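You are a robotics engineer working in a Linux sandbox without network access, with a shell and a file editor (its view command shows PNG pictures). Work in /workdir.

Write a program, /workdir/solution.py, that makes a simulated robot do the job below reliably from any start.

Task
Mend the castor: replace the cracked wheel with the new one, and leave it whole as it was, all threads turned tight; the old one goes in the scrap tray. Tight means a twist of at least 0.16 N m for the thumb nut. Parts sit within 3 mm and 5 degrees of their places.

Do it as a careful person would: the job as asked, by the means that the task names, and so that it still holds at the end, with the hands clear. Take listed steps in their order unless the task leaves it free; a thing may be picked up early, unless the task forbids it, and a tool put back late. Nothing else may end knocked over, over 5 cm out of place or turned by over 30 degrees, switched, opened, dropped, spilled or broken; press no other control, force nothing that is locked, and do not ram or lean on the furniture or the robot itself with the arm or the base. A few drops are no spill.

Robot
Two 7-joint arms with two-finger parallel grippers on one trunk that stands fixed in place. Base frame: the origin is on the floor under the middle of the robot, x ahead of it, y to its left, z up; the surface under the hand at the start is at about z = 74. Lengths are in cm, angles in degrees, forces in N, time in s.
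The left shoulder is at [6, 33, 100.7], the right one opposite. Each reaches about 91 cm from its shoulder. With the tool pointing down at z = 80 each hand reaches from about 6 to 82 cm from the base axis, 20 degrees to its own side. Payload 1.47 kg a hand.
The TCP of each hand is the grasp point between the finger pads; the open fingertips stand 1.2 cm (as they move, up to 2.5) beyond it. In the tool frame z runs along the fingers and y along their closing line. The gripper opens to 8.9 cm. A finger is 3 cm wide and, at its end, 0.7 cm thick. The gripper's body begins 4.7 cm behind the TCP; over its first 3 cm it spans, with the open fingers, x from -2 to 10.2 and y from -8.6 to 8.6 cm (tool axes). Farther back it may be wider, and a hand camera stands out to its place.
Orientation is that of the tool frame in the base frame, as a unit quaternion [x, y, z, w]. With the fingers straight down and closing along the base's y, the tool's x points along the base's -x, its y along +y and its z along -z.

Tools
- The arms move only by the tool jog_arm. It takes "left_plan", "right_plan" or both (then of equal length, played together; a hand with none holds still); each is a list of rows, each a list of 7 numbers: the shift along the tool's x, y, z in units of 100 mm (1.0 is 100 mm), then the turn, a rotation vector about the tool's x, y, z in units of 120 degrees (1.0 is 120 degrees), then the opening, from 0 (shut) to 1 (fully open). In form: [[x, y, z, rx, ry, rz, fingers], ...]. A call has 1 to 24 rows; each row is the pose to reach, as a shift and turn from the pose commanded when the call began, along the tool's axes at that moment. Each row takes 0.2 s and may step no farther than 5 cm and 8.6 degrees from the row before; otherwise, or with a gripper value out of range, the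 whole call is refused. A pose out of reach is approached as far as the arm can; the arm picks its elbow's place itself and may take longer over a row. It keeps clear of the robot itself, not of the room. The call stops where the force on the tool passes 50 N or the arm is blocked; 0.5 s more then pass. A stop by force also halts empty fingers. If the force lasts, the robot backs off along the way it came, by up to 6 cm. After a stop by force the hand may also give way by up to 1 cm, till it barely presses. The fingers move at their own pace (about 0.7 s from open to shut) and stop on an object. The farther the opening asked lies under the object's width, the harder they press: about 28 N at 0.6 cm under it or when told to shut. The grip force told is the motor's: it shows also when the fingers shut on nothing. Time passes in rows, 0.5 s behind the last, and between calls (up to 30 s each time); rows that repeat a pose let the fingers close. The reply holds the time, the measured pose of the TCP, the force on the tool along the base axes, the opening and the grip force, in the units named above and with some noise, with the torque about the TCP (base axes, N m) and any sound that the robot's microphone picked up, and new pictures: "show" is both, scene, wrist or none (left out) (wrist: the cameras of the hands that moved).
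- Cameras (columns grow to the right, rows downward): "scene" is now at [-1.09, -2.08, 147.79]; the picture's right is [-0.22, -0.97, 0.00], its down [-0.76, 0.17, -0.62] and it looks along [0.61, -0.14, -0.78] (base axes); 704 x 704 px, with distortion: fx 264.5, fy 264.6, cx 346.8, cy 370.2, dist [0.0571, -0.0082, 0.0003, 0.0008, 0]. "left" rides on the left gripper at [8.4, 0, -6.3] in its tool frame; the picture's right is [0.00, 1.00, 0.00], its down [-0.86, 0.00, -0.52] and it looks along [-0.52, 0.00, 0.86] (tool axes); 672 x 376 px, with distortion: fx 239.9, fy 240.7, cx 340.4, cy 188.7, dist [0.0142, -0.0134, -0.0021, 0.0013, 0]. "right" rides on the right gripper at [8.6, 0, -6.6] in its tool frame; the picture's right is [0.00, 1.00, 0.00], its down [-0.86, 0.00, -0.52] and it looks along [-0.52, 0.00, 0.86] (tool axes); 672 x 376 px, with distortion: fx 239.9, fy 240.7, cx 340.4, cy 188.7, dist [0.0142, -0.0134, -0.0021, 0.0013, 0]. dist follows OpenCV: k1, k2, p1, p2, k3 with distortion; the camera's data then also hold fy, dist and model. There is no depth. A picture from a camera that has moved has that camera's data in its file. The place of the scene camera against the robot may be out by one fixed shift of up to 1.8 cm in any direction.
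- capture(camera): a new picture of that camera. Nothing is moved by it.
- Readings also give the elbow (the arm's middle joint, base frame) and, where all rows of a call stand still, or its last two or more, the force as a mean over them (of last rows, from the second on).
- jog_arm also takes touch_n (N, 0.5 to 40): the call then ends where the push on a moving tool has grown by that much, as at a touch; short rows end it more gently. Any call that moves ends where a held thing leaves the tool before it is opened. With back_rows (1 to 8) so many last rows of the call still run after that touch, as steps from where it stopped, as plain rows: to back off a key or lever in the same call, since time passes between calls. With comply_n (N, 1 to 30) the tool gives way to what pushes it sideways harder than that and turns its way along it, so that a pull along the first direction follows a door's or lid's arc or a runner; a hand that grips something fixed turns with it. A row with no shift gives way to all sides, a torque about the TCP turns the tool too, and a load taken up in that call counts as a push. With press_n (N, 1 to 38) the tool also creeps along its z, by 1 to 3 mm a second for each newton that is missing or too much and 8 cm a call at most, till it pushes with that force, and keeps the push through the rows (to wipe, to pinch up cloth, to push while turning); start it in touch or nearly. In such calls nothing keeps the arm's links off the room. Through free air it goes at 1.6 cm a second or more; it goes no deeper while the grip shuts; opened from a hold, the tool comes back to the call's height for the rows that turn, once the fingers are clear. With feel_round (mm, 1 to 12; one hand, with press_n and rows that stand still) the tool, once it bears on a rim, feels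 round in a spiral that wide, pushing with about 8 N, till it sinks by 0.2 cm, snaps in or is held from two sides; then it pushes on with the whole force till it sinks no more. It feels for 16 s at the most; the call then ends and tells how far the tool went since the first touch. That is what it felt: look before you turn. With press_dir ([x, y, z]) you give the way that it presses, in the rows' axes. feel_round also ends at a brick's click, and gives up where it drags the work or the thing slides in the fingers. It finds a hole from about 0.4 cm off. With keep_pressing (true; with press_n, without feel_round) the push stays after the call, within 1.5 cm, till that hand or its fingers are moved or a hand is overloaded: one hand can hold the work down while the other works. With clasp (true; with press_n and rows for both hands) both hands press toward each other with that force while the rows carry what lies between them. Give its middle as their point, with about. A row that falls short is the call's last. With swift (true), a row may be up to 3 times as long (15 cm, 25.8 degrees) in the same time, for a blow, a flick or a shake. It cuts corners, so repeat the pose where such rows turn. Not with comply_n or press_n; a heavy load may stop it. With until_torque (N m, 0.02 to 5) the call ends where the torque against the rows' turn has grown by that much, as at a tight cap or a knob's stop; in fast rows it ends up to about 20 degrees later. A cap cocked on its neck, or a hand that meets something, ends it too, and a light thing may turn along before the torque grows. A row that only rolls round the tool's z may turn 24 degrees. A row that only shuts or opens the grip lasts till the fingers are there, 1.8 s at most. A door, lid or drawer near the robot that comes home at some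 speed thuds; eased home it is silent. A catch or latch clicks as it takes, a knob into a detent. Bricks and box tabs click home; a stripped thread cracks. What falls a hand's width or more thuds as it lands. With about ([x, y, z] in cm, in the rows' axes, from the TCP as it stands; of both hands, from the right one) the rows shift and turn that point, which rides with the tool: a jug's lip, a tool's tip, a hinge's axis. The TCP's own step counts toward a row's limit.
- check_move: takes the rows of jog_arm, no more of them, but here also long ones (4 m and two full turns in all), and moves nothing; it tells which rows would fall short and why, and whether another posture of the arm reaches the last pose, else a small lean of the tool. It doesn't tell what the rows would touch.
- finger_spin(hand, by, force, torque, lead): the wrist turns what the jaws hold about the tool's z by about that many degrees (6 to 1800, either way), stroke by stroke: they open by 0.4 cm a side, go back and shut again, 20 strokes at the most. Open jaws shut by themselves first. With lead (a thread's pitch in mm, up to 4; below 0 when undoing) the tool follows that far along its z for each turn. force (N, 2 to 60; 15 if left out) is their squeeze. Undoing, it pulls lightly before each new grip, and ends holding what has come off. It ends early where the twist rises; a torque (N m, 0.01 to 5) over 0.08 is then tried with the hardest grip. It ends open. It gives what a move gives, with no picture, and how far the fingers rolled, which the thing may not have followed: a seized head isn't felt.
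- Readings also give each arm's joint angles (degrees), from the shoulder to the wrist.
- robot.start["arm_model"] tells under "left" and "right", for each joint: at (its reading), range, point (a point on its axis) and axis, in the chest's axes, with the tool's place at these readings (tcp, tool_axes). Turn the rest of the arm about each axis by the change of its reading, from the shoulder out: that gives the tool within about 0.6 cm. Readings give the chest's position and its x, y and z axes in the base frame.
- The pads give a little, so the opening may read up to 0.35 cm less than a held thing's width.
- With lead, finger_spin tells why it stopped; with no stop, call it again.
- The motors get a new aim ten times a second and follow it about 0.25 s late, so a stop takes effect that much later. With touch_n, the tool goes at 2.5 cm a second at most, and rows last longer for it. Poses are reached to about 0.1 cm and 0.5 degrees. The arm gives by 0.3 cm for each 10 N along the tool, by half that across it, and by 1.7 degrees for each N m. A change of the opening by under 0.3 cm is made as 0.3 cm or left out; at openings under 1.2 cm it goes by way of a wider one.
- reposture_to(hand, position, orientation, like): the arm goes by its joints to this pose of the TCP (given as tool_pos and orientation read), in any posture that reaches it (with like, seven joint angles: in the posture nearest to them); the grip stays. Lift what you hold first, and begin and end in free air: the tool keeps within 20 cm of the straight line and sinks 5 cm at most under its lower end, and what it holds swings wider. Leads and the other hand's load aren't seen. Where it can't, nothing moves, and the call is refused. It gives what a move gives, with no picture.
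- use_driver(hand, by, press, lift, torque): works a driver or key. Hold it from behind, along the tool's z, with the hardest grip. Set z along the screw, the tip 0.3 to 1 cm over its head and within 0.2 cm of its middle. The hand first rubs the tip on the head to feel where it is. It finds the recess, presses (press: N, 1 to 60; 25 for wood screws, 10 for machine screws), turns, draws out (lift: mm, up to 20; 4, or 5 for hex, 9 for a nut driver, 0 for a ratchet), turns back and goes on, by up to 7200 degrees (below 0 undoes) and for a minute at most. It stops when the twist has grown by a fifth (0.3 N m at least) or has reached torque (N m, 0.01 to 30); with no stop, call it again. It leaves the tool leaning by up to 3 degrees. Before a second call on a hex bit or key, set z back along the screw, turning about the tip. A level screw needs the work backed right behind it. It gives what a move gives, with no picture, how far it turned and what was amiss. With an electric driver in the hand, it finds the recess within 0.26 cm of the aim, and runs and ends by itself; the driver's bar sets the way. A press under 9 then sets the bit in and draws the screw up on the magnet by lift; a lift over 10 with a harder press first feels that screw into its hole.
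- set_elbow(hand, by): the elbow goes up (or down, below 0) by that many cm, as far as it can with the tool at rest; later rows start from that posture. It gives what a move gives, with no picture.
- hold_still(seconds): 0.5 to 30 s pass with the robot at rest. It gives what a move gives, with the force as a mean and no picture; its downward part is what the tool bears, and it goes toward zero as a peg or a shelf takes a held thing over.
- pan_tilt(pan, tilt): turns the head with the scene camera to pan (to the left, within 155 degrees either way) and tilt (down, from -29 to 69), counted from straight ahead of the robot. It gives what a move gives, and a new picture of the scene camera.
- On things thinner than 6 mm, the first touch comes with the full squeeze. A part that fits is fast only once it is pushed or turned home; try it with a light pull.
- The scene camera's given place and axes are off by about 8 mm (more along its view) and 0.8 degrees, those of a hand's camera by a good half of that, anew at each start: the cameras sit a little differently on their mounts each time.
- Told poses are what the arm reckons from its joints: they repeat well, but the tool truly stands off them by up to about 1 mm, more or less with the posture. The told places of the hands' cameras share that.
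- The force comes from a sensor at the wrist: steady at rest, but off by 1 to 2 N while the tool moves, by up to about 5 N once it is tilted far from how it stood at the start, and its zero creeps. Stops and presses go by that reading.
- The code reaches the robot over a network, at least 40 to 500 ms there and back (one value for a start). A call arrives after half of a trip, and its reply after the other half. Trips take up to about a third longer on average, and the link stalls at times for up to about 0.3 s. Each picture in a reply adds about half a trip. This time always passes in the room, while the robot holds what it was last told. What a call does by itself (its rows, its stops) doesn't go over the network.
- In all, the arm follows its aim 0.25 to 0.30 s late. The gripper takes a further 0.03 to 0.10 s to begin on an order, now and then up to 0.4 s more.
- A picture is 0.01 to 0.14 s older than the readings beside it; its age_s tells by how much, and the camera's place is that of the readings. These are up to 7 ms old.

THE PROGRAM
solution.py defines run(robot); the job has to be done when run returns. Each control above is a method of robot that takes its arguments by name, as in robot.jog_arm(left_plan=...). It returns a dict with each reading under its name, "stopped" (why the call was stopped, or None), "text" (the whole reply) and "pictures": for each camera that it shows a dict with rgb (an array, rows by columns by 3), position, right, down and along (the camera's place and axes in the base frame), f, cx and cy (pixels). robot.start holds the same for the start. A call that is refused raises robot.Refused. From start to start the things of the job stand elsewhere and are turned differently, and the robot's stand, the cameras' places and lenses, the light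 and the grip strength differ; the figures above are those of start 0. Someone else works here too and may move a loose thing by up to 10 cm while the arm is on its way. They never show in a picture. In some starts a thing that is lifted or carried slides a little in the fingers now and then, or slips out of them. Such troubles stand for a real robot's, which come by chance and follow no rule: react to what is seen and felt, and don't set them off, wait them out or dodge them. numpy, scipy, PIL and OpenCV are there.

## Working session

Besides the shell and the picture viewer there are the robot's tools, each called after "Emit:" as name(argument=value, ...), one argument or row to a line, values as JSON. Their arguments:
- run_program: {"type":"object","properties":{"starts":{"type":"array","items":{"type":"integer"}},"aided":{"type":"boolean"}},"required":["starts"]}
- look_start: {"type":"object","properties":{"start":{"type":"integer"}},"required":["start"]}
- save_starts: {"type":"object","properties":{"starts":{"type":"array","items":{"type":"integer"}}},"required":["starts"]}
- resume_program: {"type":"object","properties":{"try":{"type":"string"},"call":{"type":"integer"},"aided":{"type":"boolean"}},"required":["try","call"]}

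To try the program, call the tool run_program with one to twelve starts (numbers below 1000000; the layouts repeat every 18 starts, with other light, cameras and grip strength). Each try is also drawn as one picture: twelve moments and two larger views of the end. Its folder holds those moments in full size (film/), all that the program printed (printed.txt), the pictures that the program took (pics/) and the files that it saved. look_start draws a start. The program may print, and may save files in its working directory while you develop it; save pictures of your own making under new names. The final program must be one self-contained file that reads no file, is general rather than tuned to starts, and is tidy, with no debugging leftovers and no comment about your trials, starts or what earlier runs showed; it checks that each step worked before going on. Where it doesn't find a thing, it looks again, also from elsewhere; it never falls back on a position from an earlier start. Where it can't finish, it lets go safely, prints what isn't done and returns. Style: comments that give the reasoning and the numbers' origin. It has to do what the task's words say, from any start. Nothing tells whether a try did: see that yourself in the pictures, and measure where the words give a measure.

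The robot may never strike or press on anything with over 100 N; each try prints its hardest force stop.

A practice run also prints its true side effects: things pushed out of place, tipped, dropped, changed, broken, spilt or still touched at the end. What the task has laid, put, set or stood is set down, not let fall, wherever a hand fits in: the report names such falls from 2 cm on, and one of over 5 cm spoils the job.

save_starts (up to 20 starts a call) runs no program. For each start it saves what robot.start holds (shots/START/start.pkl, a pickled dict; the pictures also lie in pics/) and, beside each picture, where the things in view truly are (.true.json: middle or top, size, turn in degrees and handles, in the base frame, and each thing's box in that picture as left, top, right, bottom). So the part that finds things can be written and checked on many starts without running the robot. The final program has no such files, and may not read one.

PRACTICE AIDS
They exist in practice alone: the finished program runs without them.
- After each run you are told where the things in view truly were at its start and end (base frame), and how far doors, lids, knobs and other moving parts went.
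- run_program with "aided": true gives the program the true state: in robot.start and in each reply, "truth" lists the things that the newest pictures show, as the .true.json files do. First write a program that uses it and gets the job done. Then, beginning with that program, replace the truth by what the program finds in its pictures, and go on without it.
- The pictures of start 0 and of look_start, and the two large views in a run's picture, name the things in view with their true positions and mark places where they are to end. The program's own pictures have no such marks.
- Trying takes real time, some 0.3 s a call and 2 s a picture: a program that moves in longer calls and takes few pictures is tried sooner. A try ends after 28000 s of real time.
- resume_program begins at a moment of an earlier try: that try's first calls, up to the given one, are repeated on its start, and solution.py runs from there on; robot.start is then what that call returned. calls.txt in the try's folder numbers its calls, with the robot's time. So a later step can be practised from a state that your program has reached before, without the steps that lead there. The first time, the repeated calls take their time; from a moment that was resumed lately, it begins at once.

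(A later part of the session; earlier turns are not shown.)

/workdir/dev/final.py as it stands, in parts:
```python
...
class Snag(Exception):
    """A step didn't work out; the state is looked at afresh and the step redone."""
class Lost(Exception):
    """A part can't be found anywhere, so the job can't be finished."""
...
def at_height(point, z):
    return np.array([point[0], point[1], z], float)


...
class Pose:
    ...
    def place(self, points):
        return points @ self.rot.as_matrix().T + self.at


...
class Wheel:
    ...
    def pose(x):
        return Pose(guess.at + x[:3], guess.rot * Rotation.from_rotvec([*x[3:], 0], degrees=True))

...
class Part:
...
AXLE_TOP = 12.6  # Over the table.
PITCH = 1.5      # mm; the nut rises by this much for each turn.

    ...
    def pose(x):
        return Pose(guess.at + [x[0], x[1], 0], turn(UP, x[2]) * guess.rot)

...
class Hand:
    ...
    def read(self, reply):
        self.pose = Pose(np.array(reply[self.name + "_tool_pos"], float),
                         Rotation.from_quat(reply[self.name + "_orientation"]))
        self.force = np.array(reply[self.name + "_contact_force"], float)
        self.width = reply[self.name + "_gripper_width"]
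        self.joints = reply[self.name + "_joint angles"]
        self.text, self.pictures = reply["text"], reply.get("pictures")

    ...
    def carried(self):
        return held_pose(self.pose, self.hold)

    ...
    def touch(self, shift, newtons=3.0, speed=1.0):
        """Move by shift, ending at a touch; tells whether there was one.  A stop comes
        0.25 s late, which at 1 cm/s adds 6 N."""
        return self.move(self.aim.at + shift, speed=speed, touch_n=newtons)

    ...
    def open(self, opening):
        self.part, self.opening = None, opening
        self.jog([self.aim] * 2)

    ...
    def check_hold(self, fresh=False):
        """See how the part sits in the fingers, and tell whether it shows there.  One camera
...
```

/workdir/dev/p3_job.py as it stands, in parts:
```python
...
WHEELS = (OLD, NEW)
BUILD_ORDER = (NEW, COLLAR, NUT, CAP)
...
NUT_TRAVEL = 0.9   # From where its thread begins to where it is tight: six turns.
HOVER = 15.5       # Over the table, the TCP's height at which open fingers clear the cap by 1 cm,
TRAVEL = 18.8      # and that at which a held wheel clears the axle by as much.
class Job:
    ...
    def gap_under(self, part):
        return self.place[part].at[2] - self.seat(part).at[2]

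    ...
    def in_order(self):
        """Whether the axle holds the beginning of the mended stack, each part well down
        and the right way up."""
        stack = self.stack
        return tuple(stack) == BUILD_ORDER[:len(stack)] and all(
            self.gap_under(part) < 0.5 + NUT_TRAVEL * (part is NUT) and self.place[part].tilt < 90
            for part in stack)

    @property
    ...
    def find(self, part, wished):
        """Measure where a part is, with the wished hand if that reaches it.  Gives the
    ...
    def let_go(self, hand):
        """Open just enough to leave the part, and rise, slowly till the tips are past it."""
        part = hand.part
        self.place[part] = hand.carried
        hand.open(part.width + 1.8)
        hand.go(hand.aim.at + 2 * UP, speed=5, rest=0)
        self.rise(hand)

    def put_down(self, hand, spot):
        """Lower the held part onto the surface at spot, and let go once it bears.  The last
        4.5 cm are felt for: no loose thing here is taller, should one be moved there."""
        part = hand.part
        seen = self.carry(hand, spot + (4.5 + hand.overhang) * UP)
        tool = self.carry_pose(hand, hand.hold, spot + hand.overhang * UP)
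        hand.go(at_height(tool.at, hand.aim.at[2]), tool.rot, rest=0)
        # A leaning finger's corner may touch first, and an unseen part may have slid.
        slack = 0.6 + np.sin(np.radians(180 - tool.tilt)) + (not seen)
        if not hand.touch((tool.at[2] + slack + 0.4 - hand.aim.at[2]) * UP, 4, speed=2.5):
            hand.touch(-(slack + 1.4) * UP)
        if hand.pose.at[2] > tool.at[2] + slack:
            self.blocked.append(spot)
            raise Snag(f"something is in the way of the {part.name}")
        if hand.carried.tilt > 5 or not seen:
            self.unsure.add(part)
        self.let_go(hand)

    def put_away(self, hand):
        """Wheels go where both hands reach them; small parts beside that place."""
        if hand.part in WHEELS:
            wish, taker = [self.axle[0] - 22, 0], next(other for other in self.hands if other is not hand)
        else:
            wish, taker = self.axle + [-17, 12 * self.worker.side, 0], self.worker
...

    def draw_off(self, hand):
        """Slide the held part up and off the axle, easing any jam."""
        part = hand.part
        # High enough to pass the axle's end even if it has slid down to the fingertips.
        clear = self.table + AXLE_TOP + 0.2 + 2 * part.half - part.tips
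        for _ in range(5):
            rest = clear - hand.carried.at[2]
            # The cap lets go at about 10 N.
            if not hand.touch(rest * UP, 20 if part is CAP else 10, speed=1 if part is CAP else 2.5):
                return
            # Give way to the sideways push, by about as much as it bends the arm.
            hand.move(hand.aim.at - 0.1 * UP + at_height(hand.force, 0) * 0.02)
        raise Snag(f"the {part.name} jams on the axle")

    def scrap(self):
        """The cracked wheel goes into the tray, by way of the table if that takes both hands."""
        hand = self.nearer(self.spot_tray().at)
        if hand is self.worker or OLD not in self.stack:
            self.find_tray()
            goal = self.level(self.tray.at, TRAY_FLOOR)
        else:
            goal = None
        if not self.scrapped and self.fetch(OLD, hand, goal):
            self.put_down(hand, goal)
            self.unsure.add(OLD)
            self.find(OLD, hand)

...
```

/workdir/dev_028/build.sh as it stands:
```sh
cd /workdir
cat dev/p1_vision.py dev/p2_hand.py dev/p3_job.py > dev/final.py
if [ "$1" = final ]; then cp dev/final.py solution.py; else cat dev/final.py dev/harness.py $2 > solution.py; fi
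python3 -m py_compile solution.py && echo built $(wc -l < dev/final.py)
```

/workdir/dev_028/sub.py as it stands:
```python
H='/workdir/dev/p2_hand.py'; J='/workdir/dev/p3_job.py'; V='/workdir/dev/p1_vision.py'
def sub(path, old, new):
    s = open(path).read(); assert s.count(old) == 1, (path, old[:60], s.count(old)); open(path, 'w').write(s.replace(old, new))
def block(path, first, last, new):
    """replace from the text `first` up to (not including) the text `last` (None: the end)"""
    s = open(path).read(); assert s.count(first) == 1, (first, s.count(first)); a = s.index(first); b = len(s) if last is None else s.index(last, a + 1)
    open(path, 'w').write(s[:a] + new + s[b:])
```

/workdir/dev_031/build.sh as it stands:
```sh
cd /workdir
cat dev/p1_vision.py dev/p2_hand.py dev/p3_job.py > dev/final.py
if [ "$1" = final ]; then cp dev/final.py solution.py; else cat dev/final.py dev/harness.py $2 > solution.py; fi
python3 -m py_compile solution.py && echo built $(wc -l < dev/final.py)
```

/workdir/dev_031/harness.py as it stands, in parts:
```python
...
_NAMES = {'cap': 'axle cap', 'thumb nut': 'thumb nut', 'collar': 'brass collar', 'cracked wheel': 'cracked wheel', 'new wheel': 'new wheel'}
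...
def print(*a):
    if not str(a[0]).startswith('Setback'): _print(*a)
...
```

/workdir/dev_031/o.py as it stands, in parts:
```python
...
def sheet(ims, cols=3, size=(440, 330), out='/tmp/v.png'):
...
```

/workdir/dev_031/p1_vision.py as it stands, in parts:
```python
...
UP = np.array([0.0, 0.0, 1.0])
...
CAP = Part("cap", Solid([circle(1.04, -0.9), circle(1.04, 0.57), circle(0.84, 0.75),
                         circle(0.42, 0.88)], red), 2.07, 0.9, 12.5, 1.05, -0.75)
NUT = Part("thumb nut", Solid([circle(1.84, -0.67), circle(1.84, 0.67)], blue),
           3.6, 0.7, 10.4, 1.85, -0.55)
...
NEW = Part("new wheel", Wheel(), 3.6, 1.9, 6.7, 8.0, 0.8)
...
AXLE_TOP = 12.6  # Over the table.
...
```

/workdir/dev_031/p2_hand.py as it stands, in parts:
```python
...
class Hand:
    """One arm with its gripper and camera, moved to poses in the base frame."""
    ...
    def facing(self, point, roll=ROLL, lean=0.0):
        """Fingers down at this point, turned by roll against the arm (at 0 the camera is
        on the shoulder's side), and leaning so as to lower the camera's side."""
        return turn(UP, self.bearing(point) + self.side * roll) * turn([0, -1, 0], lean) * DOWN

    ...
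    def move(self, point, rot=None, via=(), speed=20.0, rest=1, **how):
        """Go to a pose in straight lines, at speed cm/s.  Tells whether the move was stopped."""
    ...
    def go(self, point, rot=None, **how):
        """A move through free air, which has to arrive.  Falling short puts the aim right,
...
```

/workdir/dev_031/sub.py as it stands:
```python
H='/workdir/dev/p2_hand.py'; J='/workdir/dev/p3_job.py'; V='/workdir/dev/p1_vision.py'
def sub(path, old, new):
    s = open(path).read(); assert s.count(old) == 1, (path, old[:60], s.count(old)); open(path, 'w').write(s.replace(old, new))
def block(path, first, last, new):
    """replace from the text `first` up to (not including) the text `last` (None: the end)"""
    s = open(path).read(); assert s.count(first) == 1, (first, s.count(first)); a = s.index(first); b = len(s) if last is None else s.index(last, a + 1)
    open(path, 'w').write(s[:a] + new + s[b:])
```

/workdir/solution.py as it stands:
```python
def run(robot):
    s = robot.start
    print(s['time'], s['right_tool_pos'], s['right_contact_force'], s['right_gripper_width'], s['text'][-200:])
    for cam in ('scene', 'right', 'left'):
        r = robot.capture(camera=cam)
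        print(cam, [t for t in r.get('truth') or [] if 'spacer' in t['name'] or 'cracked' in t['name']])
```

View /tmp/v.png

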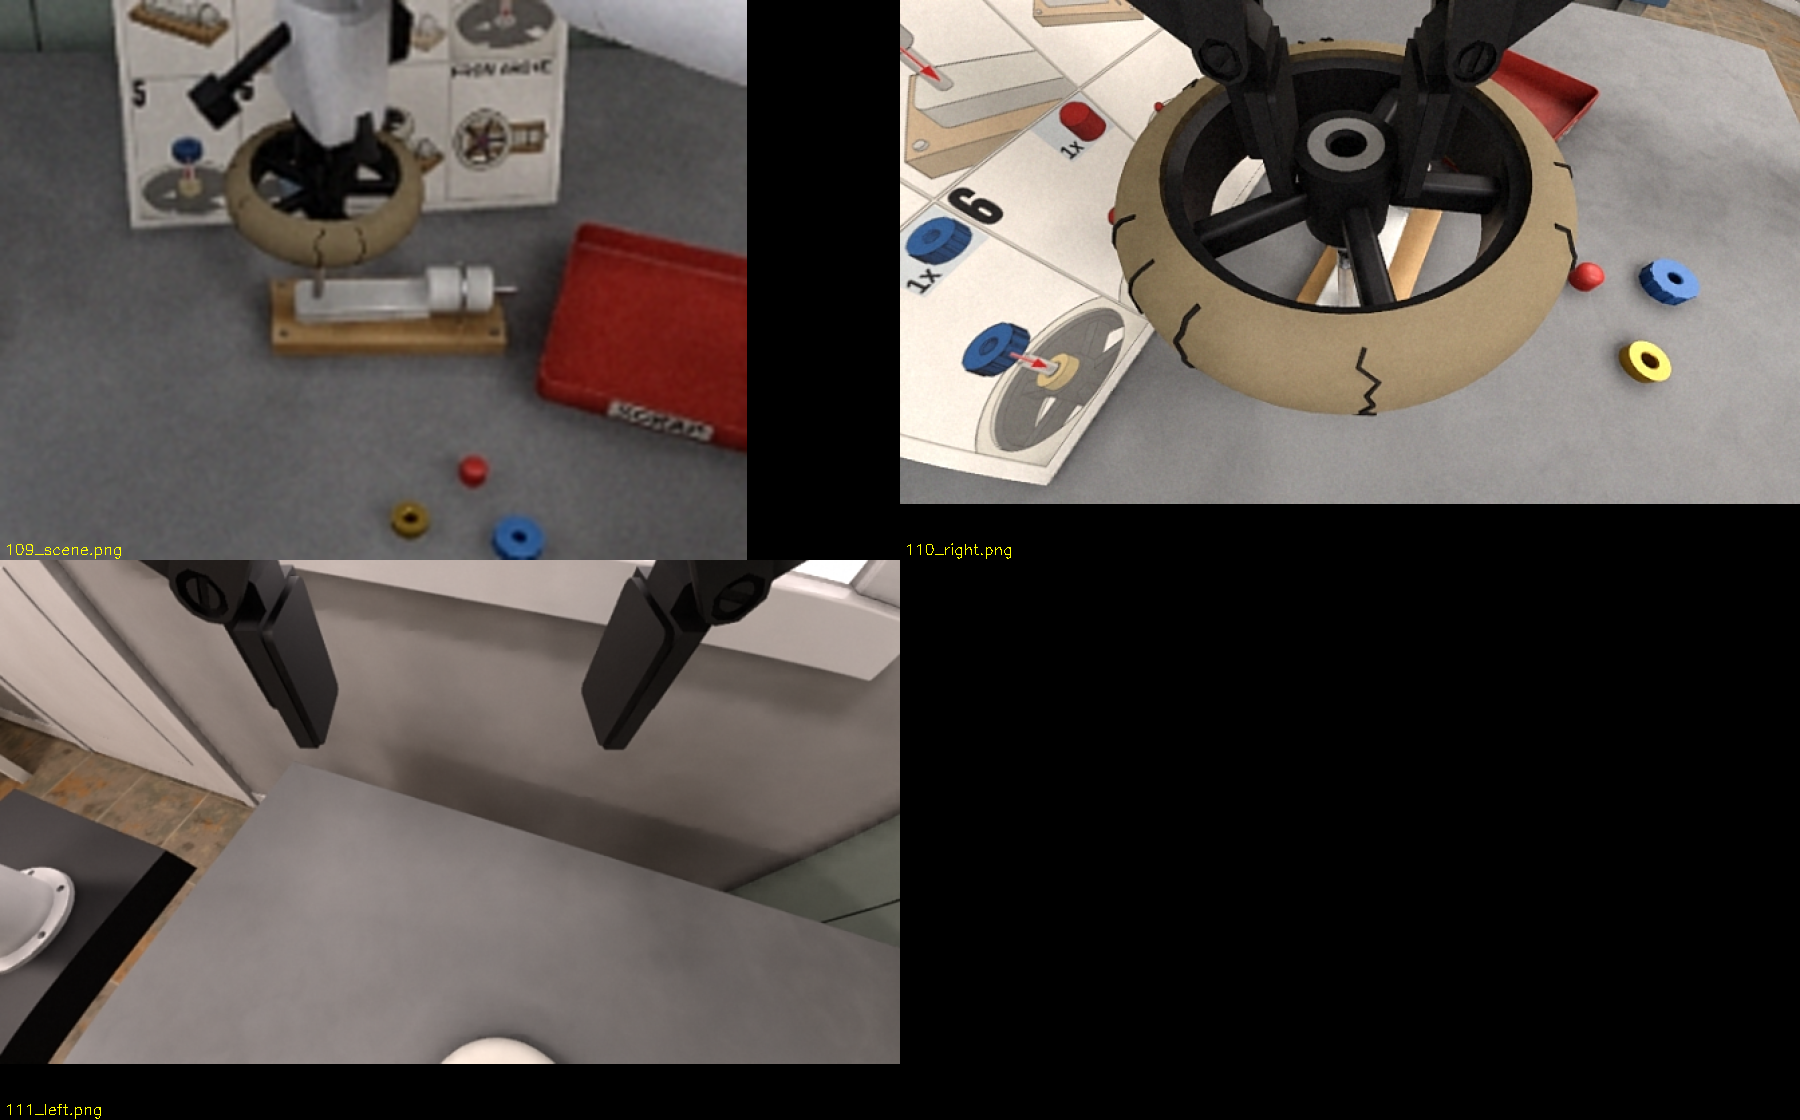

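```bash
cd /workdir; cat dev/p1_vision.py dev/p2_hand.py > solution.py; cat >> solution.py <<'E'

class Start:
    def __init__(s, robot):
        s._r = robot; st = dict(robot.start); st['pictures'] = {c: robot.capture(camera=c)['pictures'][c] for c in ('left', 'right')}
        if 'arm_model' not in st: st['arm_model'] = {'left': {'point': [[6, 33, 0]]}, 'right': {'point': [[6, -33, 0]]}}
        s.start = st
    def __getattr__(s, n): return getattr(s._r, n)
def tell(robot, tag):
    r = robot.capture(camera='left')
    print(tag, r['time'], r['right_tool_pos'], r['right_contact_force'], [(t['name'], t['centre'], t['tilt'], t['size']) for t in r.get('truth') or [] if 'spacer' in t['name'] or 'cracked' in t['name']])
def run(robot):
    robot = Start(robot)
    L, R = Hand(robot, 'left'), Hand(robot, 'right'); R.opening = 0.0
    p = np.array([56., 8., 95.]); L.go(p, L.facing(p, 10, 0))
    p = np.array([58., 6., 86.]); L.go(p, L.facing(p, 10, 45))
    tell(robot, 'first')
    for k in range(3):
        robot.hold_still(seconds=10); tell(robot, 'still')
    for k in range(4):
        R.move(R.aim.at + [0, -3, 0], speed=5); tell(robot, 'moved')
E
```

```text
(no output)
```

Emit:
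resume_program(
  try="031_start2004",
  call=86,
  aided=true,
)

```text
start 2004: the program crashed; ended at 371 s after 5 calls; force stops 0; side effects: sw worn is still touched; picture: runs/033_start2004/film.png
truly, at the start (base frame, cm): new wheel middle [64.4, 33.8, 75.9], turned -23.0 degrees; brass collar middle [66.0, -5.0, 83.1], turned -90.0 degrees; thumb nut middle [66.0, -5.0, 84.4], turned -90.0 degrees; axle cap middle [66.0, -5.0, 86.5], turned -90.0 degrees; cracked wheel middle [66.0, -5.0, 80.7], turned -90.0 degrees; scrap tray top [63.0, -36.2, 74.4], turned -110.0 degrees; scrap tray middle [63.0, -36.2, 75.5], turned -110.0 degrees
truly, at the end (base frame, cm): axle spacer middle [66.1, -5.0, 87.4], turned -90.0 degrees; new wheel middle [64.4, 33.8, 75.9], turned -23.0 degrees; brass collar middle [44.5, -11.5, 74.5], turned -86.0 degrees; thumb nut middle [42.6, -19.6, 74.7], turned -92.0 degrees; axle cap middle [49.0, -17.0, 74.9], turned -95.0 degrees; cracked wheel middle [66.1, -5.0, 89.9], turned -90.0 degrees; scrap tray top [63.0, -36.2, 74.4], turned -110.0 degrees; leaflet middle [89.5, -7.7, 87.3], turned -86.0 degrees; scrap tray middle [63.0, -36.2, 75.5], turned -110.0 degrees
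Traceback (most recent call last):
  File "solution.py", line 698, in run
    tell(robot, 'first')
    ~~~~^^^^^^^^^^^^^^^^
  File "solution.py", line 692, in tell
    print(tag, r['time'], r['right_tool_pos'], r['right_contact_force'], [(t['name'], t['centre'], t['tilt'], t['size']) for t in r.get('truth') or [] if 'spacer' in t['name'] or 'cracked' in t['name']])
               ~^^^^^^^^
KeyError: 'time'
```

```bash
cd /workdir; python3 - <<'E'
s=open('solution.py').read()
s=s.replace("print(tag, r['time'], r['right_tool_pos'], r['right_contact_force'], [","print(tag, [")
open('solution.py','w').write(s)
E
```

```text
(no output)
```

Emit:
resume_program(
  try="031_start2004",
  call=86,
  aided=true,
)

```text
start 2004: the program ran to its end; ended at 409 s after 19 calls; force stops 0; side effects: sw worn is still touched; picture: runs/034_start2004/film.png
truly, at the start (base frame, cm): new wheel middle [64.4, 33.8, 75.9], turned -23.0 degrees; brass collar middle [66.0, -5.0, 83.1], turned -90.0 degrees; thumb nut middle [66.0, -5.0, 84.4], turned -90.0 degrees; axle cap middle [66.0, -5.0, 86.5], turned -90.0 degrees; cracked wheel middle [66.0, -5.0, 80.7], turned -90.0 degrees; scrap tray top [63.0, -36.2, 74.4], turned -110.0 degrees; scrap tray middle [63.0, -36.2, 75.5], turned -110.0 degrees
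truly, at the end (base frame, cm): axle spacer middle [66.0, -5.1, 78.2], turned -91.0 degrees; new wheel middle [64.4, 33.8, 75.9], turned -23.0 degrees; brass collar middle [44.5, -11.5, 74.5], turned -86.0 degrees; thumb nut middle [42.6, -19.6, 74.7], turned -92.0 degrees; axle cap middle [49.0, -17.0, 74.9], turned -95.0 degrees; cracked wheel middle [66.0, -17.0, 89.8], turned -90.0 degrees; scrap tray top [63.0, -36.2, 74.4], turned -110.0 degrees; leaflet middle [89.5, -7.7, 87.3], turned -86.0 degrees; scrap tray middle [63.0, -36.2, 75.5], turned -110.0 degrees
first [('axle spacer', [66.1, -5.0, 87.4], 0, [2.4, 2.3, 1.2]), ('cracked wheel', [66.1, -5.0, 89.9], 0, [16.0, 16.0, 3.8])]
still [('axle spacer', [66.1, -5.0, 87.4], 0, [2.4, 2.3, 1.2]), ('cracked wheel', [66.1, -5.0, 89.8], 0, [16.0, 16.0, 3.8])]
still [('axle spacer', [66.1, -5.0, 87.3], 0, [2.4, 2.3, 1.2]), ('cracked wheel', [66.1, -5.0, 89.8], 0, [16.0, 16.0, 3.8])]
still [('axle spacer', [66.0, -5.1, 78.2], 0, [2.4, 2.3, 1.2]), ('cracked wheel', [66.1, -5.0, 89.8], 0, [16.0, 16.0, 3.8])]
moved [('axle spacer', [66.0, -5.1, 78.2], 0, [2.4, 2.3, 1.2]), ('cracked wheel', [66.1, -8.0, 89.8], 0, [16.0, 16.0, 3.8])]
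moved [('axle spacer', [66.0, -5.1, 78.2], 0, [2.4, 2.3, 1.2]), ('cracked wheel', [66.1, -11.0, 89.8], 0, [16.0, 16.0, 3.8])]
moved [('axle spacer', [66.0, -5.1, 78.2], 0, [2.4, 2.3, 1.2]), ('cracked wheel', [66.1, -14.0, 89.8], 0, [16.0, 16.0, 3.8])]
moved [('axle spacer', [66.0, -5.1, 78.2], 0, [2.4, 2.3, 1.2]), ('cracked wheel', [66.0, -17.0, 89.8], 0, [16.0, 16.0, 3.8])]
```

```bash
cd /workdir; ls runs/034_start2004/pics | tr '\n' ' '; cat > /tmp/a.py <<'E'
exec(open('/workdir/dev/o.py').read())
ims=[]
for f in sorted(glob.glob('runs/034_start2004/pics/*left.png'))[1:7]:
    im=cv2.imread(f); im=np.ascontiguousarray(im[::-1,::-1])
    ims.append((im,os.path.basename(f)))
sheet(ims,cols=2,size=(900,504))
E
python3 /tmp/a.py
```

```text
109_left.json 109_left.png 110_right.json 110_right.png 113_left.json 113_left.png 116_left.json 116_left.png 118_left.json 118_left.png 121_left.json 121_left.png 123_left.json 123_left.png 125_left.json 125_left.png 127_left.json 127_left.png 129_left.json 129_left.png 
```

View /tmp/v.png

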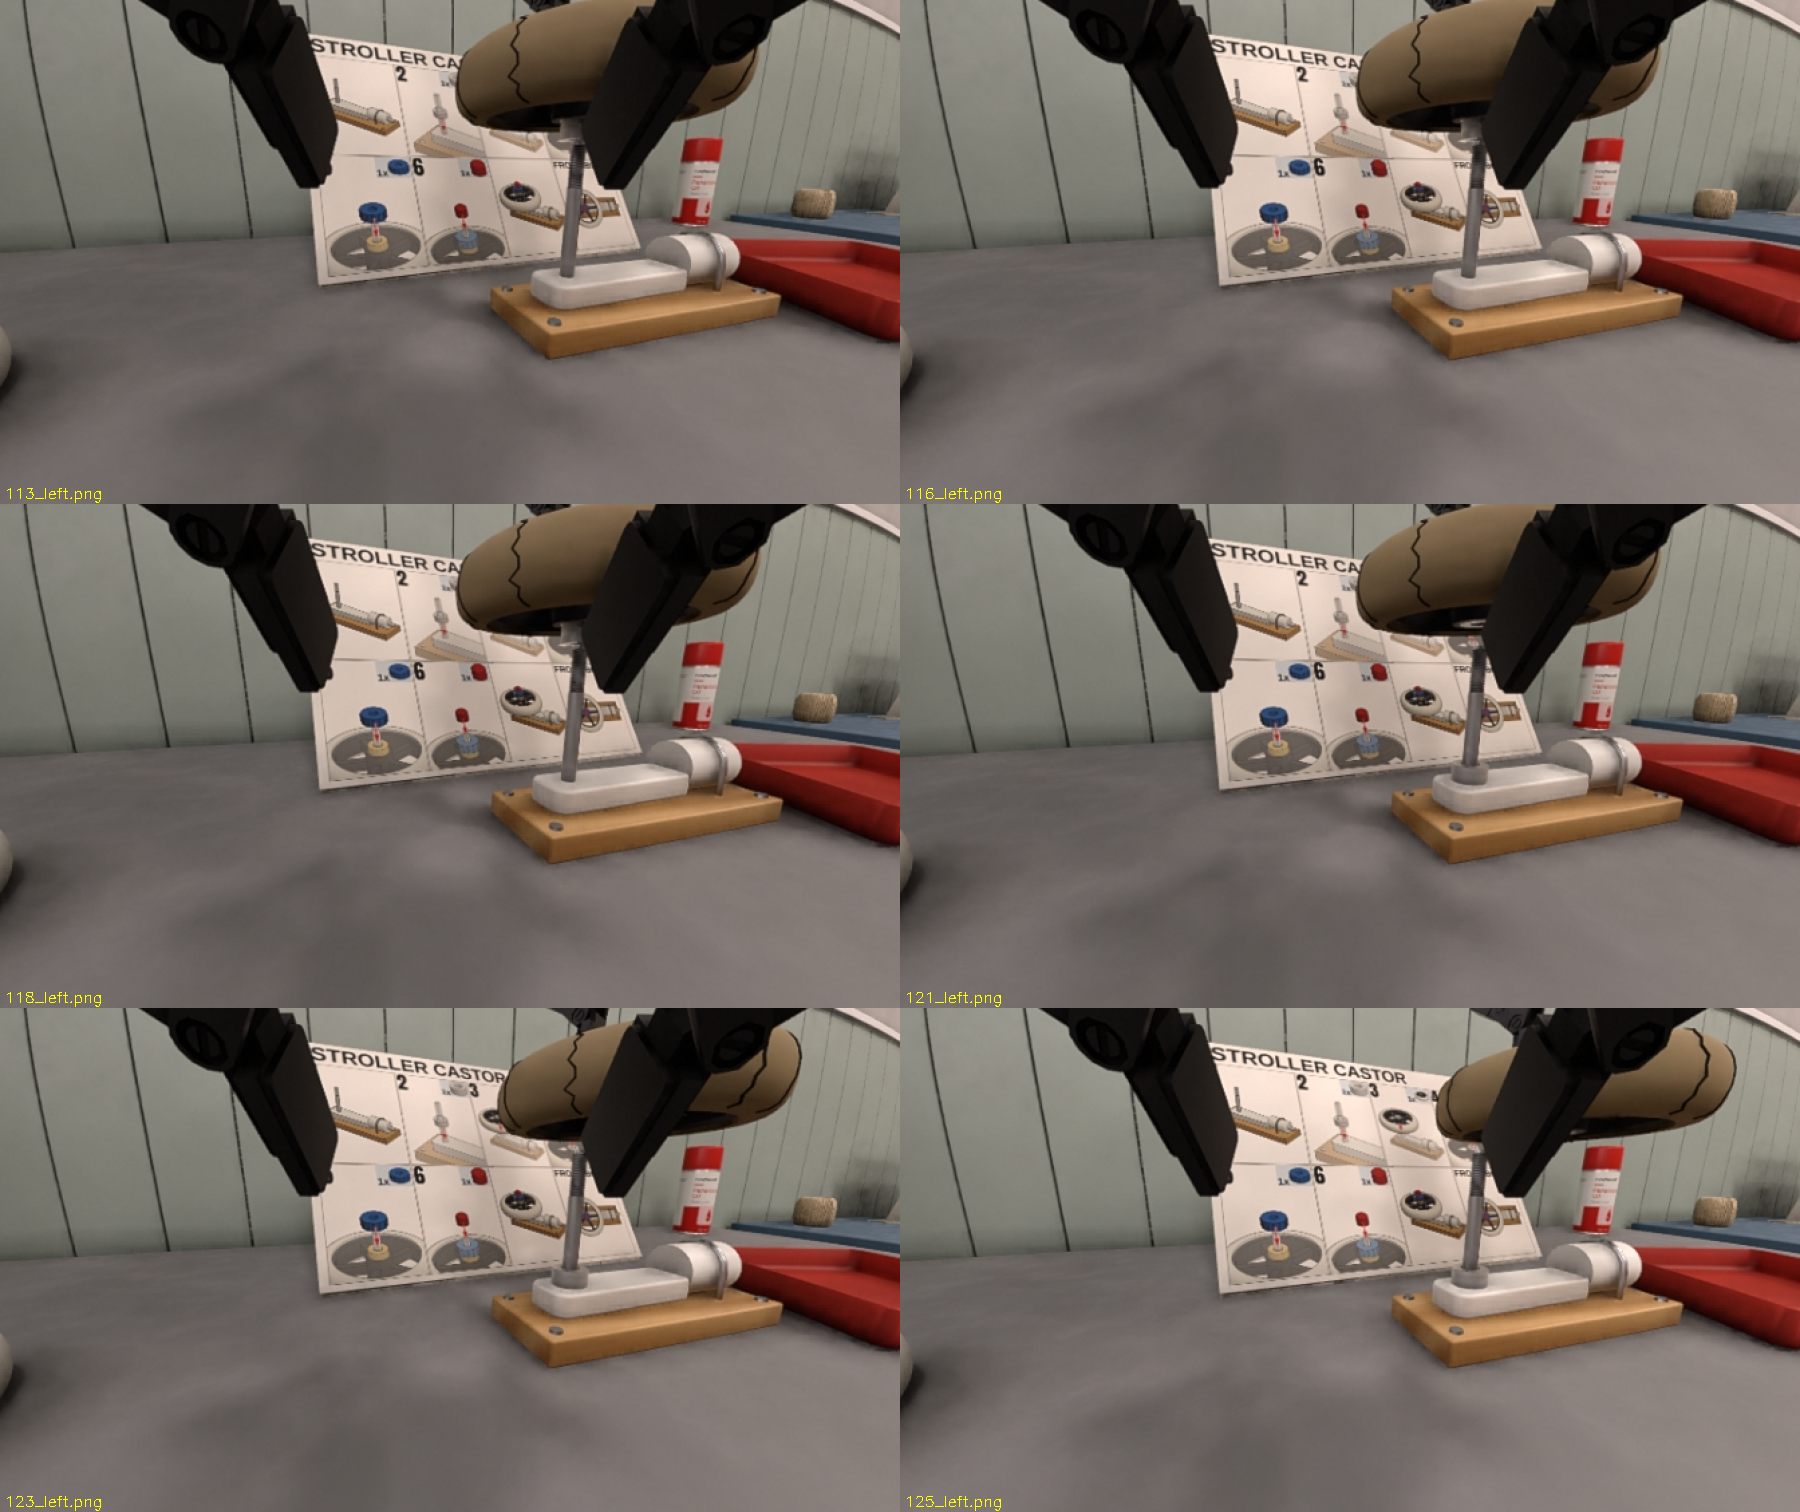

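```bash
cd /workdir; python3 - <<'E'
s=open('solution.py').read()
s=s[:s.index("    tell(robot, 'first')")]+'''    tell(robot, 'first')
    z0 = R.pose.at[2]; print(R.pose.at, R.force)
    R.touch((12.6 + 1.9 + 0.5 - 6.7) * UP, 10, speed=2.5); tell(robot, 'up'); print(R.pose.at, R.force)
    y = R.aim.rot.apply([0, 1, 0])
    for k in range(5):
        hit = R.touch(0.2 * y, 10, speed=1); print(hit, R.pose.at, R.force, [l for l in R.text.split('\\n') if 'sound' in l or 'hear' in l]); tell(robot, 'wiped')
'''
open('solution.py','w').write(s)
E
```

```text
(no output)
```

Emit:
resume_program(
  try="031_start2004",
  call=85,
  aided=true,
)

```text
start 2004: the program ran to its end; ended at 376 s after 17 calls; force stops 0; side effects: sw worn is still touched; picture: runs/035_start2004/film.png
truly, at the start (base frame, cm): new wheel middle [64.4, 33.8, 75.9], turned -23.0 degrees; brass collar middle [66.0, -5.0, 83.1], turned -90.0 degrees; thumb nut middle [66.0, -5.0, 84.4], turned -90.0 degrees; axle cap middle [66.0, -5.0, 86.5], turned -90.0 degrees; cracked wheel middle [66.0, -5.0, 80.7], turned -90.0 degrees; scrap tray top [63.0, -36.2, 74.4], turned -110.0 degrees; scrap tray middle [63.0, -36.2, 75.5], turned -110.0 degrees
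truly, at the end (base frame, cm): axle spacer middle [66.0, -5.0, 78.2], turned -97.0 degrees; new wheel middle [64.4, 33.8, 75.9], turned -23.0 degrees; brass collar middle [44.5, -11.5, 74.5], turned -86.0 degrees; thumb nut middle [42.6, -19.6, 74.7], turned -92.0 degrees; axle cap middle [49.0, -17.0, 74.9], turned -95.0 degrees; cracked wheel middle [67.0, -4.6, 89.1], turned -90.0 degrees; scrap tray top [63.0, -36.2, 74.4], turned -110.0 degrees; leaflet middle [89.5, -7.7, 87.3], turned -86.0 degrees; scrap tray middle [63.0, -36.2, 75.5], turned -110.0 degrees
first [('cracked wheel', [66.0, -5.0, 80.7], 0, [16.0, 16.0, 3.8])]
[66.03 -4.99 83.91] [0.5 0.1 0.1]
up [('axle spacer', [66.1, -5.0, 86.5], 0, [2.4, 2.3, 1.2]), ('cracked wheel', [66.1, -5.0, 89.0], 0, [16.0, 16.0, 3.8])]
[66.07 -5.01 92.28] [ 0.1  0.1 -1.9]
False [66.13 -4.95 92.22] [-2.7 -1.2 -1.2] []
wiped [('axle spacer', [66.1, -5.0, 86.5], 1, [2.4, 2.3, 1.2]), ('cracked wheel', [66.1, -5.0, 89.0], 1, [16.0, 16.0, 3.8])]
False [66.42 -4.85 92.25] [ 0.  -0.1 -1.8] []
wiped [('axle spacer', [66.0, -5.0, 78.2], 0, [2.4, 2.3, 1.2]), ('cracked wheel', [66.4, -4.9, 89.0], 0, [16.0, 16.0, 3.8])]
False [66.62 -4.74 92.3 ] [ 0.1  0.  -1.9] []
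wiped [('axle spacer', [66.0, -5.0, 78.2], 0, [2.4, 2.3, 1.2]), ('cracked wheel', [66.6, -4.8, 89.1], 0, [16.0, 16.0, 3.8])]
False [66.75 -4.64 92.22] [ 0.3 -0.1 -1.7] []
wiped [('axle spacer', [66.0, -5.0, 78.2], 0, [2.4, 2.3, 1.2]), ('cracked wheel', [66.8, -4.6, 89.0], 0, [16.0, 16.0, 3.8])]
False [67.   -4.55 92.29] [ 0.  -0.2 -1.7] []
wiped [('axle spacer', [66.0, -5.0, 78.2], 0, [2.4, 2.3, 1.2]), ('cracked wheel', [67.0, -4.6, 89.1], 0, [16.0, 16.0, 3.8])]
```

```bash
cd /workdir; python3 - <<'E'
import re,glob,numpy as np
R=[];S=[]
for f in glob.glob('runs/02[2-9]_*/log.txt')+glob.glob('runs/030_*/log.txt'):
    for l in open(f):
        m=re.match(r'HOLD \d+ (cracked|new) wheel ok=True (fresh)? hold (\[.*?\]).* err (\[.*?\]) true tilt (\d+)',l)
        if m and not m[2] and int(m[5])<3: R.append([eval(m[3])[1],eval(m[4])[2],m[1]=='new'])
        m=re.match(r'SEEN \d+ new wheel Pose\(\[.*?, (8\d\.\d+)\],tilt 0.0.* err (\[.*?\])',l)
        if m: S.append(eval(m[2])[2])
R=np.array(R)
for k in (0,1):
    r=R[R[:,2]==k]; print(len(r),'hold z',np.quantile(r[:,0],[0,.05,.5,.9,.95,1]).round(2),'err z',np.quantile(r[:,1],[0,.05,.5,.95,1]).round(2), 'slid',np.sort(r[r[:,0]>3.55,0]))
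print(len(S),np.quantile(S,[0,.05,.5,.95,1]))
E
```

```text
85 hold z [3.13 3.17 3.24 3.33 3.35 3.54] err z [-0.15 -0.09 -0.02  0.08  0.11] slid []
181 hold z [3.14 3.18 3.23 3.28 3.36 3.92] err z [-0.2  -0.09 -0.01  0.07  0.18] slid [3.56 3.57 3.58 3.87 3.88 3.91 3.92 3.92]
53 [-0.31  -0.268 -0.18  -0.092 -0.01 ]
```

```bash
cd /workdir; cat > /tmp/ed.py <<'E'
exec(open('/workdir/dev/sub.py').read())
block(J, '    def draw_off(', '    def scrap(', '''    def slide_up(self, hand, gap):
        """Raise the held part till its underside is this far over the axle's end, easing any jam."""
        part = hand.part
        for _ in range(5):
            rest = self.table + AXLE_TOP + gap + part.half - hand.carried.at[2]
            # The cap lets go at about 10 N.
            if not hand.touch(rest * UP, 20 if part is CAP else 10, speed=1 if part is CAP else 2.5):
                return
            # Give way to the sideways push, by about as much as it bends the arm.
            hand.move(hand.aim.at - 0.1 * UP + at_height(hand.force, 0) * 0.02)
        raise Snag(f"the {part.name} jams on the axle")

    def leave_spacer(self, hand):
        """The spacer may cling to the wheel's hub, hidden from the camera.  With the wheel just
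        past the axle's end, a small step aside makes the axle strip it off.  The step is along
        the closing line, where the grip is stiff."""
        self.slide_up(hand, 0.4 * SPACER)
        hand.check_hold()
        self.slide_up(hand, 0.4 * SPACER)  # Makes up for any slide in the fingers.
        middle = hand.aim.at
        hand.touch(0.7 * hand.aim.rot.apply([0, 1, 0]), 8)
        hand.move(middle, speed=5, rest=0)

    def draw_off(self, hand):
        """Take the held part off the axle, so far that it is clear even if it has slid down
        to the fingertips."""
        part = hand.part
        if part in WHEELS:
            self.leave_spacer(hand)
        self.slide_up(hand, 0.2 + part.half - part.tips)

''')
sub(V, '''PITCH = 1.5      # mm;''', '''SPACER = 1.2     # Its height; the wheel rests on it.
PITCH = 1.5      # mm;''')
sub(J, '''        """Whether the axle holds the beginning of the mended stack, each part well down
        and the right way up."""
        stack = self.stack
        return tuple(stack) == BUILD_ORDER[:len(stack)] and all(
            self.gap_under(part) < 0.5 + NUT_TRAVEL * (part is NUT) and self.place[part].tilt < 90
            for part in stack)
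''', '''        """Whether the axle holds the beginning of the mended stack, each part at its height
        and the right way up."""
        stack = self.stack
        return tuple(stack) == BUILD_ORDER[:len(stack)] and all(
            SUNK < self.gap_under(part) < 0.5 + NUT_TRAVEL * (part is NUT) and self.place[part].tilt < 90
            for part in stack)
''')
sub(J, '''HOVER = 15.5 ''', '''SUNK = -0.6 * SPACER  # A wheel that sits lower than this has no spacer under it.
HOVER = 15.5 ''')
sub(J, '''            self.let_go(hand)
            self.find(part, hand)

''', '''            self.let_go(hand)
            felt = self.gap_under(part)
            self.find(part, hand)
            if part is NEW and part in self.stack and max(felt, self.gap_under(part)) < SUNK:
                raise Lost("the spacer has left the axle")

''')
E
python3 /tmp/ed.py; sed -n 1,14p dev/p3_job.py; cat dev/x_resume75.py
```

```text
# ------------------------------------------------------------------------ the job

WHEELS = (OLD, NEW)
BUILD_ORDER = (NEW, COLLAR, NUT, CAP)
TIGHT = 0.25       # N m; half as much again as asked, for the wrist sensor's noise.
NUT_TRAVEL = 0.9   # From where its thread begins to where it is tight: six turns.
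SUNK = -0.6 * SPACER  # A wheel that sits lower than this has no spacer under it.
HOVER = 15.5       # Over the table, the TCP's height at which open fingers clear the cap by 1 cm,
TRAVEL = 18.8      # and that at which a held wheel clears the axle by as much.


class Job:

_init = Job.__init__
def _new_init(self, robot):
    class R:
        start = {'arm_model': {'left': {'point': [[6.0, 33.0, 0.0]]}, 'right': {'point': [[6.0, -33.0, 0.0]]}}}
    real = robot.start
    R.start.update({k: v for k, v in real.items() if k not in ('pictures',)})
    R.start['pictures'] = {h: robot.capture(camera=h)['pictures'][h] for h in ('left', 'right')}
    robot.start = R.start
    _init(self, robot)
    self.hands[1].mount = np.array([0.02, -3.66, -10.77, 0.08, -0.48, 0.6]); self.hands[0].mount = np.array([0.43, -3.65, -10.55, -0.37, 0.29, 0.12])
    self.table = 73.98; self.axle = np.array([60.96, -4.97, 79.68]); self.worker = self.hands[1]
    self.stand = Pose(np.array([60.96, -4.97, 73.98]), turn(UP, -86)); self.tray = Pose(np.array([47.88, -34.03, 73.98]), turn(UP, 65))
    self.place = {p: self.seat(p) for p in (NEW, COLLAR, NUT)}; self.fast = {NUT}
    self.place[OLD] = Pose(np.array([48.0, -34.1, 76.3])); self.place[CAP] = Pose(np.array([16.9, 6.4, 74.3]))
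Job.__init__ = _new_init
```

```bash
cd /workdir; cat > /tmp/ed.py <<'E'
exec(open('/workdir/dev/sub.py').read())
sub(J, '''SUNK = -0.6 * SPACER  # A wheel that sits lower than this has no spacer under it.
''', '''SUNK = -0.75       # Without the spacer the wheel sits 1.2 low; pictures err by up to 0.3.
''')
E
python3 /tmp/ed.py; cat > dev/x_spacer.py <<'E'

_NAMES['spacer'] = 'axle spacer'
E
sh dev/build.sh dev dev/x_spacer.py;  awk 'length>108{print FILENAME": "FNR": "length}' dev/final.py
```

```text
built 1497
```

Emit:
run_program(
  starts=[2004,101,102],
  aided=true,
)

```text
start 2004: the program ran to its end; ended at 876 s after 301 calls; force stops 0; side effects: none; picture: runs/036_start2004/film.png
truly, at the start (base frame, cm): new wheel middle [64.4, 33.8, 75.9], turned -23.0 degrees; brass collar middle [66.0, -5.0, 83.1], turned -90.0 degrees; thumb nut middle [66.0, -5.0, 84.4], turned -90.0 degrees; axle cap middle [66.0, -5.0, 86.5], turned -90.0 degrees; cracked wheel middle [66.0, -5.0, 80.7], turned -90.0 degrees; scrap tray top [63.0, -36.2, 74.4], turned -110.0 degrees; scrap tray middle [63.0, -36.2, 75.5], turned -110.0 degrees
truly, at the end (base frame, cm): axle spacer middle [66.1, -5.0, 78.2], turned -90.0 degrees; new wheel middle [66.0, -5.0, 80.7], turned -81.0 degrees; brass collar middle [66.0, -5.0, 83.1], turned -91.0 degrees; thumb nut middle [66.0, -5.0, 84.4], turned -84.0 degrees; axle cap middle [66.0, -5.0, 86.5], turned -90.0 degrees; cracked wheel middle [63.1, -36.1, 76.3], turned -118.0 degrees; scrap tray top [63.0, -36.2, 74.4], turned -110.0 degrees; scrap tray middle [63.0, -36.2, 75.5], turned -110.0 degrees
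Done: the castor is mended and the cracked wheel is in the tray.
snags: 0 [] cpu 23 elbow (114.2, 26) tilts [0, 0, 0, 0, 0, 0]

start 101: the program ran to its end; ended at 880 s after 303 calls; force stops 0; side effects: none; picture: runs/036_start101/film.png
truly, at the start (base frame, cm): new wheel middle [66.2, 28.2, 75.9], turned 14.0 degrees; brass collar middle [71.0, 10.0, 83.1], turned -90.0 degrees; thumb nut middle [71.0, 10.0, 84.4], turned -90.0 degrees; axle cap middle [71.0, 10.0, 86.5], turned -90.0 degrees; cracked wheel middle [71.0, 10.0, 80.7], turned -90.0 degrees; scrap tray top [59.5, -24.1, 74.4], turned -78.0 degrees; scrap tray middle [59.5, -24.1, 75.5], turned -78.0 degrees
truly, at the end (base frame, cm): new wheel middle [71.0, 10.0, 80.7], turned -1.0 degrees; brass collar middle [71.1, 10.0, 83.1], turned -90.0 degrees; thumb nut middle [71.0, 10.0, 84.4], turned 92.0 degrees; axle cap middle [71.0, 10.0, 86.5], turned -90.0 degrees; cracked wheel middle [59.5, -23.9, 76.3], turned -136.0 degrees; scrap tray top [59.5, -24.1, 74.4], turned -78.0 degrees; scrap tray middle [59.5, -24.1, 75.5], turned -78.0 degrees
Done: the castor is mended and the cracked wheel is in the tray.
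snags: 0 [] cpu 22 elbow (113.6, 47) tilts [0, 0, 0, 0, 0, 0]

start 102: the program ran to its end; ended at 1009 s after 335 calls; force stops 0; side effects: none; picture: runs/036_start102/film.png
truly, at the start (base frame, cm): new wheel middle [62.4, 27.4, 75.9], turned 179.0 degrees; brass collar middle [66.0, 5.0, 83.1], turned -90.0 degrees; thumb nut middle [66.0, 5.0, 84.4], turned -90.0 degrees; axle cap middle [66.0, 5.0, 86.5], turned -90.0 degrees; cracked wheel middle [66.0, 5.0, 80.7], turned -90.0 degrees; scrap tray top [53.0, -23.7, 74.4], turned -60.0 degrees; scrap tray middle [53.0, -23.7, 75.5], turned -60.0 degrees
truly, at the end (base frame, cm): new wheel middle [66.0, 5.0, 80.7], turned 160.0 degrees; brass collar middle [66.0, 5.0, 83.1], turned -89.0 degrees; thumb nut middle [66.0, 5.0, 84.4], turned 86.0 degrees; axle cap middle [66.0, 5.0, 86.6], turned -91.0 degrees; cracked wheel middle [52.9, -23.6, 76.3], turned -144.0 degrees; scrap tray top [53.0, -23.7, 74.4], turned -60.0 degrees; scrap tray middle [53.0, -23.7, 75.5], turned -60.0 degrees
Done: the castor is mended and the cracked wheel is in the tray.
snags: 1 ['116 t=429.0 SNAG in reach_for: the fingers met something on their way to the cracked wheel'] cpu 24 elbow (113.99, 26) tilts [0, 0, 0, 0, 0, 0]
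```

```bash
cd /workdir; for s in 2004 101; do grep -A17 '> draw_off(.*' runs/036_start$s/log.txt | grep -A16 leave_spacer | sed 's/T .*\(axle spac[^;]*\).*/T \1/' | cut -c1-200; done; grep -E '^CAL|find_tray|fit_tray|spot_stand' runs/036_start2004/log.txt | cut -c1-200; grep -E "^SEEN" runs/036_start2004/log.txt | cut -c1-150
```

```text
> leave_spacer(right)
> slide_up(right, 0.48)
  86 365.1 jog_arm r {'touch_n': 10} p[66.04, -4.97, 92.27] F[0.3, -0.3, -1.8] w3.55 g27.5 J[12, 44, 23, 63, -16, 75, -82] 
  87 365.9 jog_arm r {'show': 'wrist'} p[66.04, -4.99, 92.23] F[0.3, -0.3, -1.8] w3.55 g28.0 J[12, 44, 23, 63, -16, 75, -82] 
      T axle spac [66.0, -5.0, 78.2] 0
< fit ([-0.03, -0.01, 0.17], 0.81)
HOLD 87 cracked wheel ok=True  hold [-0.01, 3.25, -0.09] est Pose([66.03, -4.98, 88.98],tilt 0.2 yaw -65) err [-0.07, 0.02, -0.02] true tilt 0
> slide_up(right, 0.48)
  88 367.0 jog_arm r {'touch_n': 10} p[66.04, -4.99, 92.23] F[0.2, -0.3, -1.8] w3.55 g27.4 J[12, 44, 23, 63, -16, 75, -82] 
  89 368.6 jog_arm r {'touch_n': 8} p[66.65, -4.65, 92.21] F[0.1, -0.2, -1.8] w3.55 g27.9 J[13, 46, 22, 60, -16, 77, -83] 
  90 369.5 jog_arm r  p[65.95, -4.99, 92.24] F[0.4, 0.0, -1.7] w3.55 g27.7 J[12, 44, 23, 64, -16, 75, -82] 
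> slide_up(right, 1.30)
  91 370.7 jog_arm r {'touch_n': 10} p[65.99, -4.91, 93.06] F[0.1, -0.1, -1.7] w3.55 g27.4 J[12, 44, 23, 62, -16, 77, -83] 
< fetch = True
> put_down(right, [63.02, -36.06, 74.39])
  92 373.7 jog_arm r  p[62.98, -36.06, 84.09] F[0.1, -0.1, -1.7] w3.55 g28.2 J[-15, 28, 13, 102, -8, 51, -84] 
  93 374.5 jog_arm r {'show': 'wrist'} p[63.01, -36.07, 84.14] F[0.0, -0.2, -1.9] w3.55 g27.8 J[-15, 28, 13, 102, -8, 51, -84] 
> leave_spacer(left)
> slide_up(left, 0.48)
  84 352.8 jog_arm l {'touch_n': 10} p[71.05, 10.03, 92.23] F[0.1, 0.0, -1.5] w3.59 g27.4 J[21, 52, -3, 47, 2, 81, -90] 
  85 353.7 jog_arm l {'show': 'wrist'} p[71.05, 10.03, 92.23] F[0.2, 0.0, -1.6] w3.59 g27.9 J[21, 52, -3, 47, 2, 81, -90] 
      T axle spac [71.0, 10.0, 78.2] 0
< fit ([-0.0, 0.0, 0.07], 0.74)
HOLD 85 cracked wheel ok=True  hold [0.03, 3.22, 0.23] est Pose([71.04, 10.01, 89.01],tilt 0.1 yaw 71) err [-0.06, 0.01, 0.01] true tilt 0
> slide_up(left, 0.48)
  86 354.8 jog_arm l {'touch_n': 10} p[71.07, 10.04, 92.16] F[0.1, 0.0, -1.6] w3.59 g28.1 J[21, 52, -3, 47, 2, 81, -90] 
  87 356.4 jog_arm l {'touch_n': 8} p[70.38, 10.23, 92.19] F[0.4, 0.0, -1.4] w3.59 g28.2 J[21, 49, -3, 52, 2, 79, -90] 
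  88 357.2 jog_arm l  p[71.07, 10.0, 92.13] F[0.5, -0.2, -1.7] w3.59 g28.3 J[21, 52, -2, 47, 2, 81, -90] 
> slide_up(left, 1.30)
  89 358.5 jog_arm l {'touch_n': 10} p[71.06, 10.0, 93.01] F[0.2, -0.1, -1.8] w3.59 g28.3 J[21, 52, -2, 45, 2, 82, -90] 
> put_away(left)
> free_spot(left, (49.00, 0), right)
< free_spot = [49.0, -0.06, 73.99]
> put_down(left, [49.0, -0.06, 73.99])
CAL right [-0.01, -4.26, -9.92, -0.09, 0.28, -0.84] table 74.00 axle [65.99, -4.95, 80.89]
CAL right [-0.04, -4.37, -9.75, -0.09, 0.4, -1.06] table 73.99 axle [65.99, -4.95, 80.89]
CAL left [0.51, -3.84, -10.2, -0.34, 0.4, -0.2] table 73.99 axle [66.03, -4.99, 80.89]
< spot_stand = Pose([65.99, -4.95, 73.99],tilt 0.0 yaw -88)
< fit_tray = (Pose([63.35, -35.32, 73.99],tilt 0.0 yaw 70), 0.79)
> find_tray()
< fit_tray = (Pose([63.35, -35.32, 73.99],tilt 0.0 yaw 70), 0.79)
< fit_tray = (Pose([63.02, -36.06, 73.99],tilt 0.0 yaw 71), 0.65)
< fit_tray = (Pose([63.36, -35.29, 73.99],tilt 0.0 yaw 70), 0.75)
SEEN 104 cracked wheel Pose([63.1, -36.06, 76.24],tilt 0.0 yaw -0) share 0.80 err [0.0, 0.04, -0.06] true [63.1, -36.1, 76.3] tilt 0
SEEN 112 new wheel Pose([64.44, 33.84, 75.89],tilt 0.0 yaw -0) share 0.90 err [0.04, 0.04, -0.01] true [64.4, 33.8, 75.9] tilt 0
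SEEN 135 new wheel Pose([43.51, 2.09, 75.89],tilt 0.0 yaw 0) share 0.86 err [0.01, -0.01, -0.01] true [43.5, 2.1, 75.9] tilt 0
SEEN 162 new wheel Pose([65.99, -4.95, 80.53],tilt 0.0 yaw 0) share 0.80 err [-0.01, 0.05, -0.17] true [66.0, -5.0, 80.7] tilt 0
SEEN 169 collar Pose([44.04, -11.99, 74.54],tilt 0.0 yaw 0) share 0.91 err [0.04, 0.11, 0.04] true [44.0, -12.1, 74.5] tilt 0
SEEN 197 collar Pose([65.99, -4.95, 83.12],tilt 0.0 yaw 0) share 0.80 err [-0.01, 0.05, 0.02] true [66.0, -5.0, 83.1] tilt 0
SEEN 204 thumb nut Pose([43.06, -20.88, 74.69],tilt 0.0 yaw 0) share 0.88 err [-0.04, 0.02, -0.01] true [43.1, -20.9, 74.7] tilt 0
SEEN 232 thumb nut Pose([65.99, -4.95, 85.31],tilt 0.0 yaw 0) share 0.80 err [-0.01, 0.05, 0.01] true [66.0, -5.0, 85.3] tilt 0
SEEN 247 thumb nut Pose([65.99, -4.95, 84.4],tilt 0.0 yaw 0) share 0.79 err [-0.01, 0.05, -0.0] true [66.0, -5.0, 84.4] tilt 0
SEEN 254 cap Pose([48.94, -16.89, 74.89],tilt 0.0 yaw 0) share 0.97 err [-0.06, 0.11, -0.01] true [49.0, -17.0, 74.9] tilt 0
SEEN 284 cap Pose([65.99, -4.95, 86.59],tilt 0.0 yaw 0) share 0.88 err [-0.01, 0.05, -0.01] true [66.0, -5.0, 86.6] tilt 0
```

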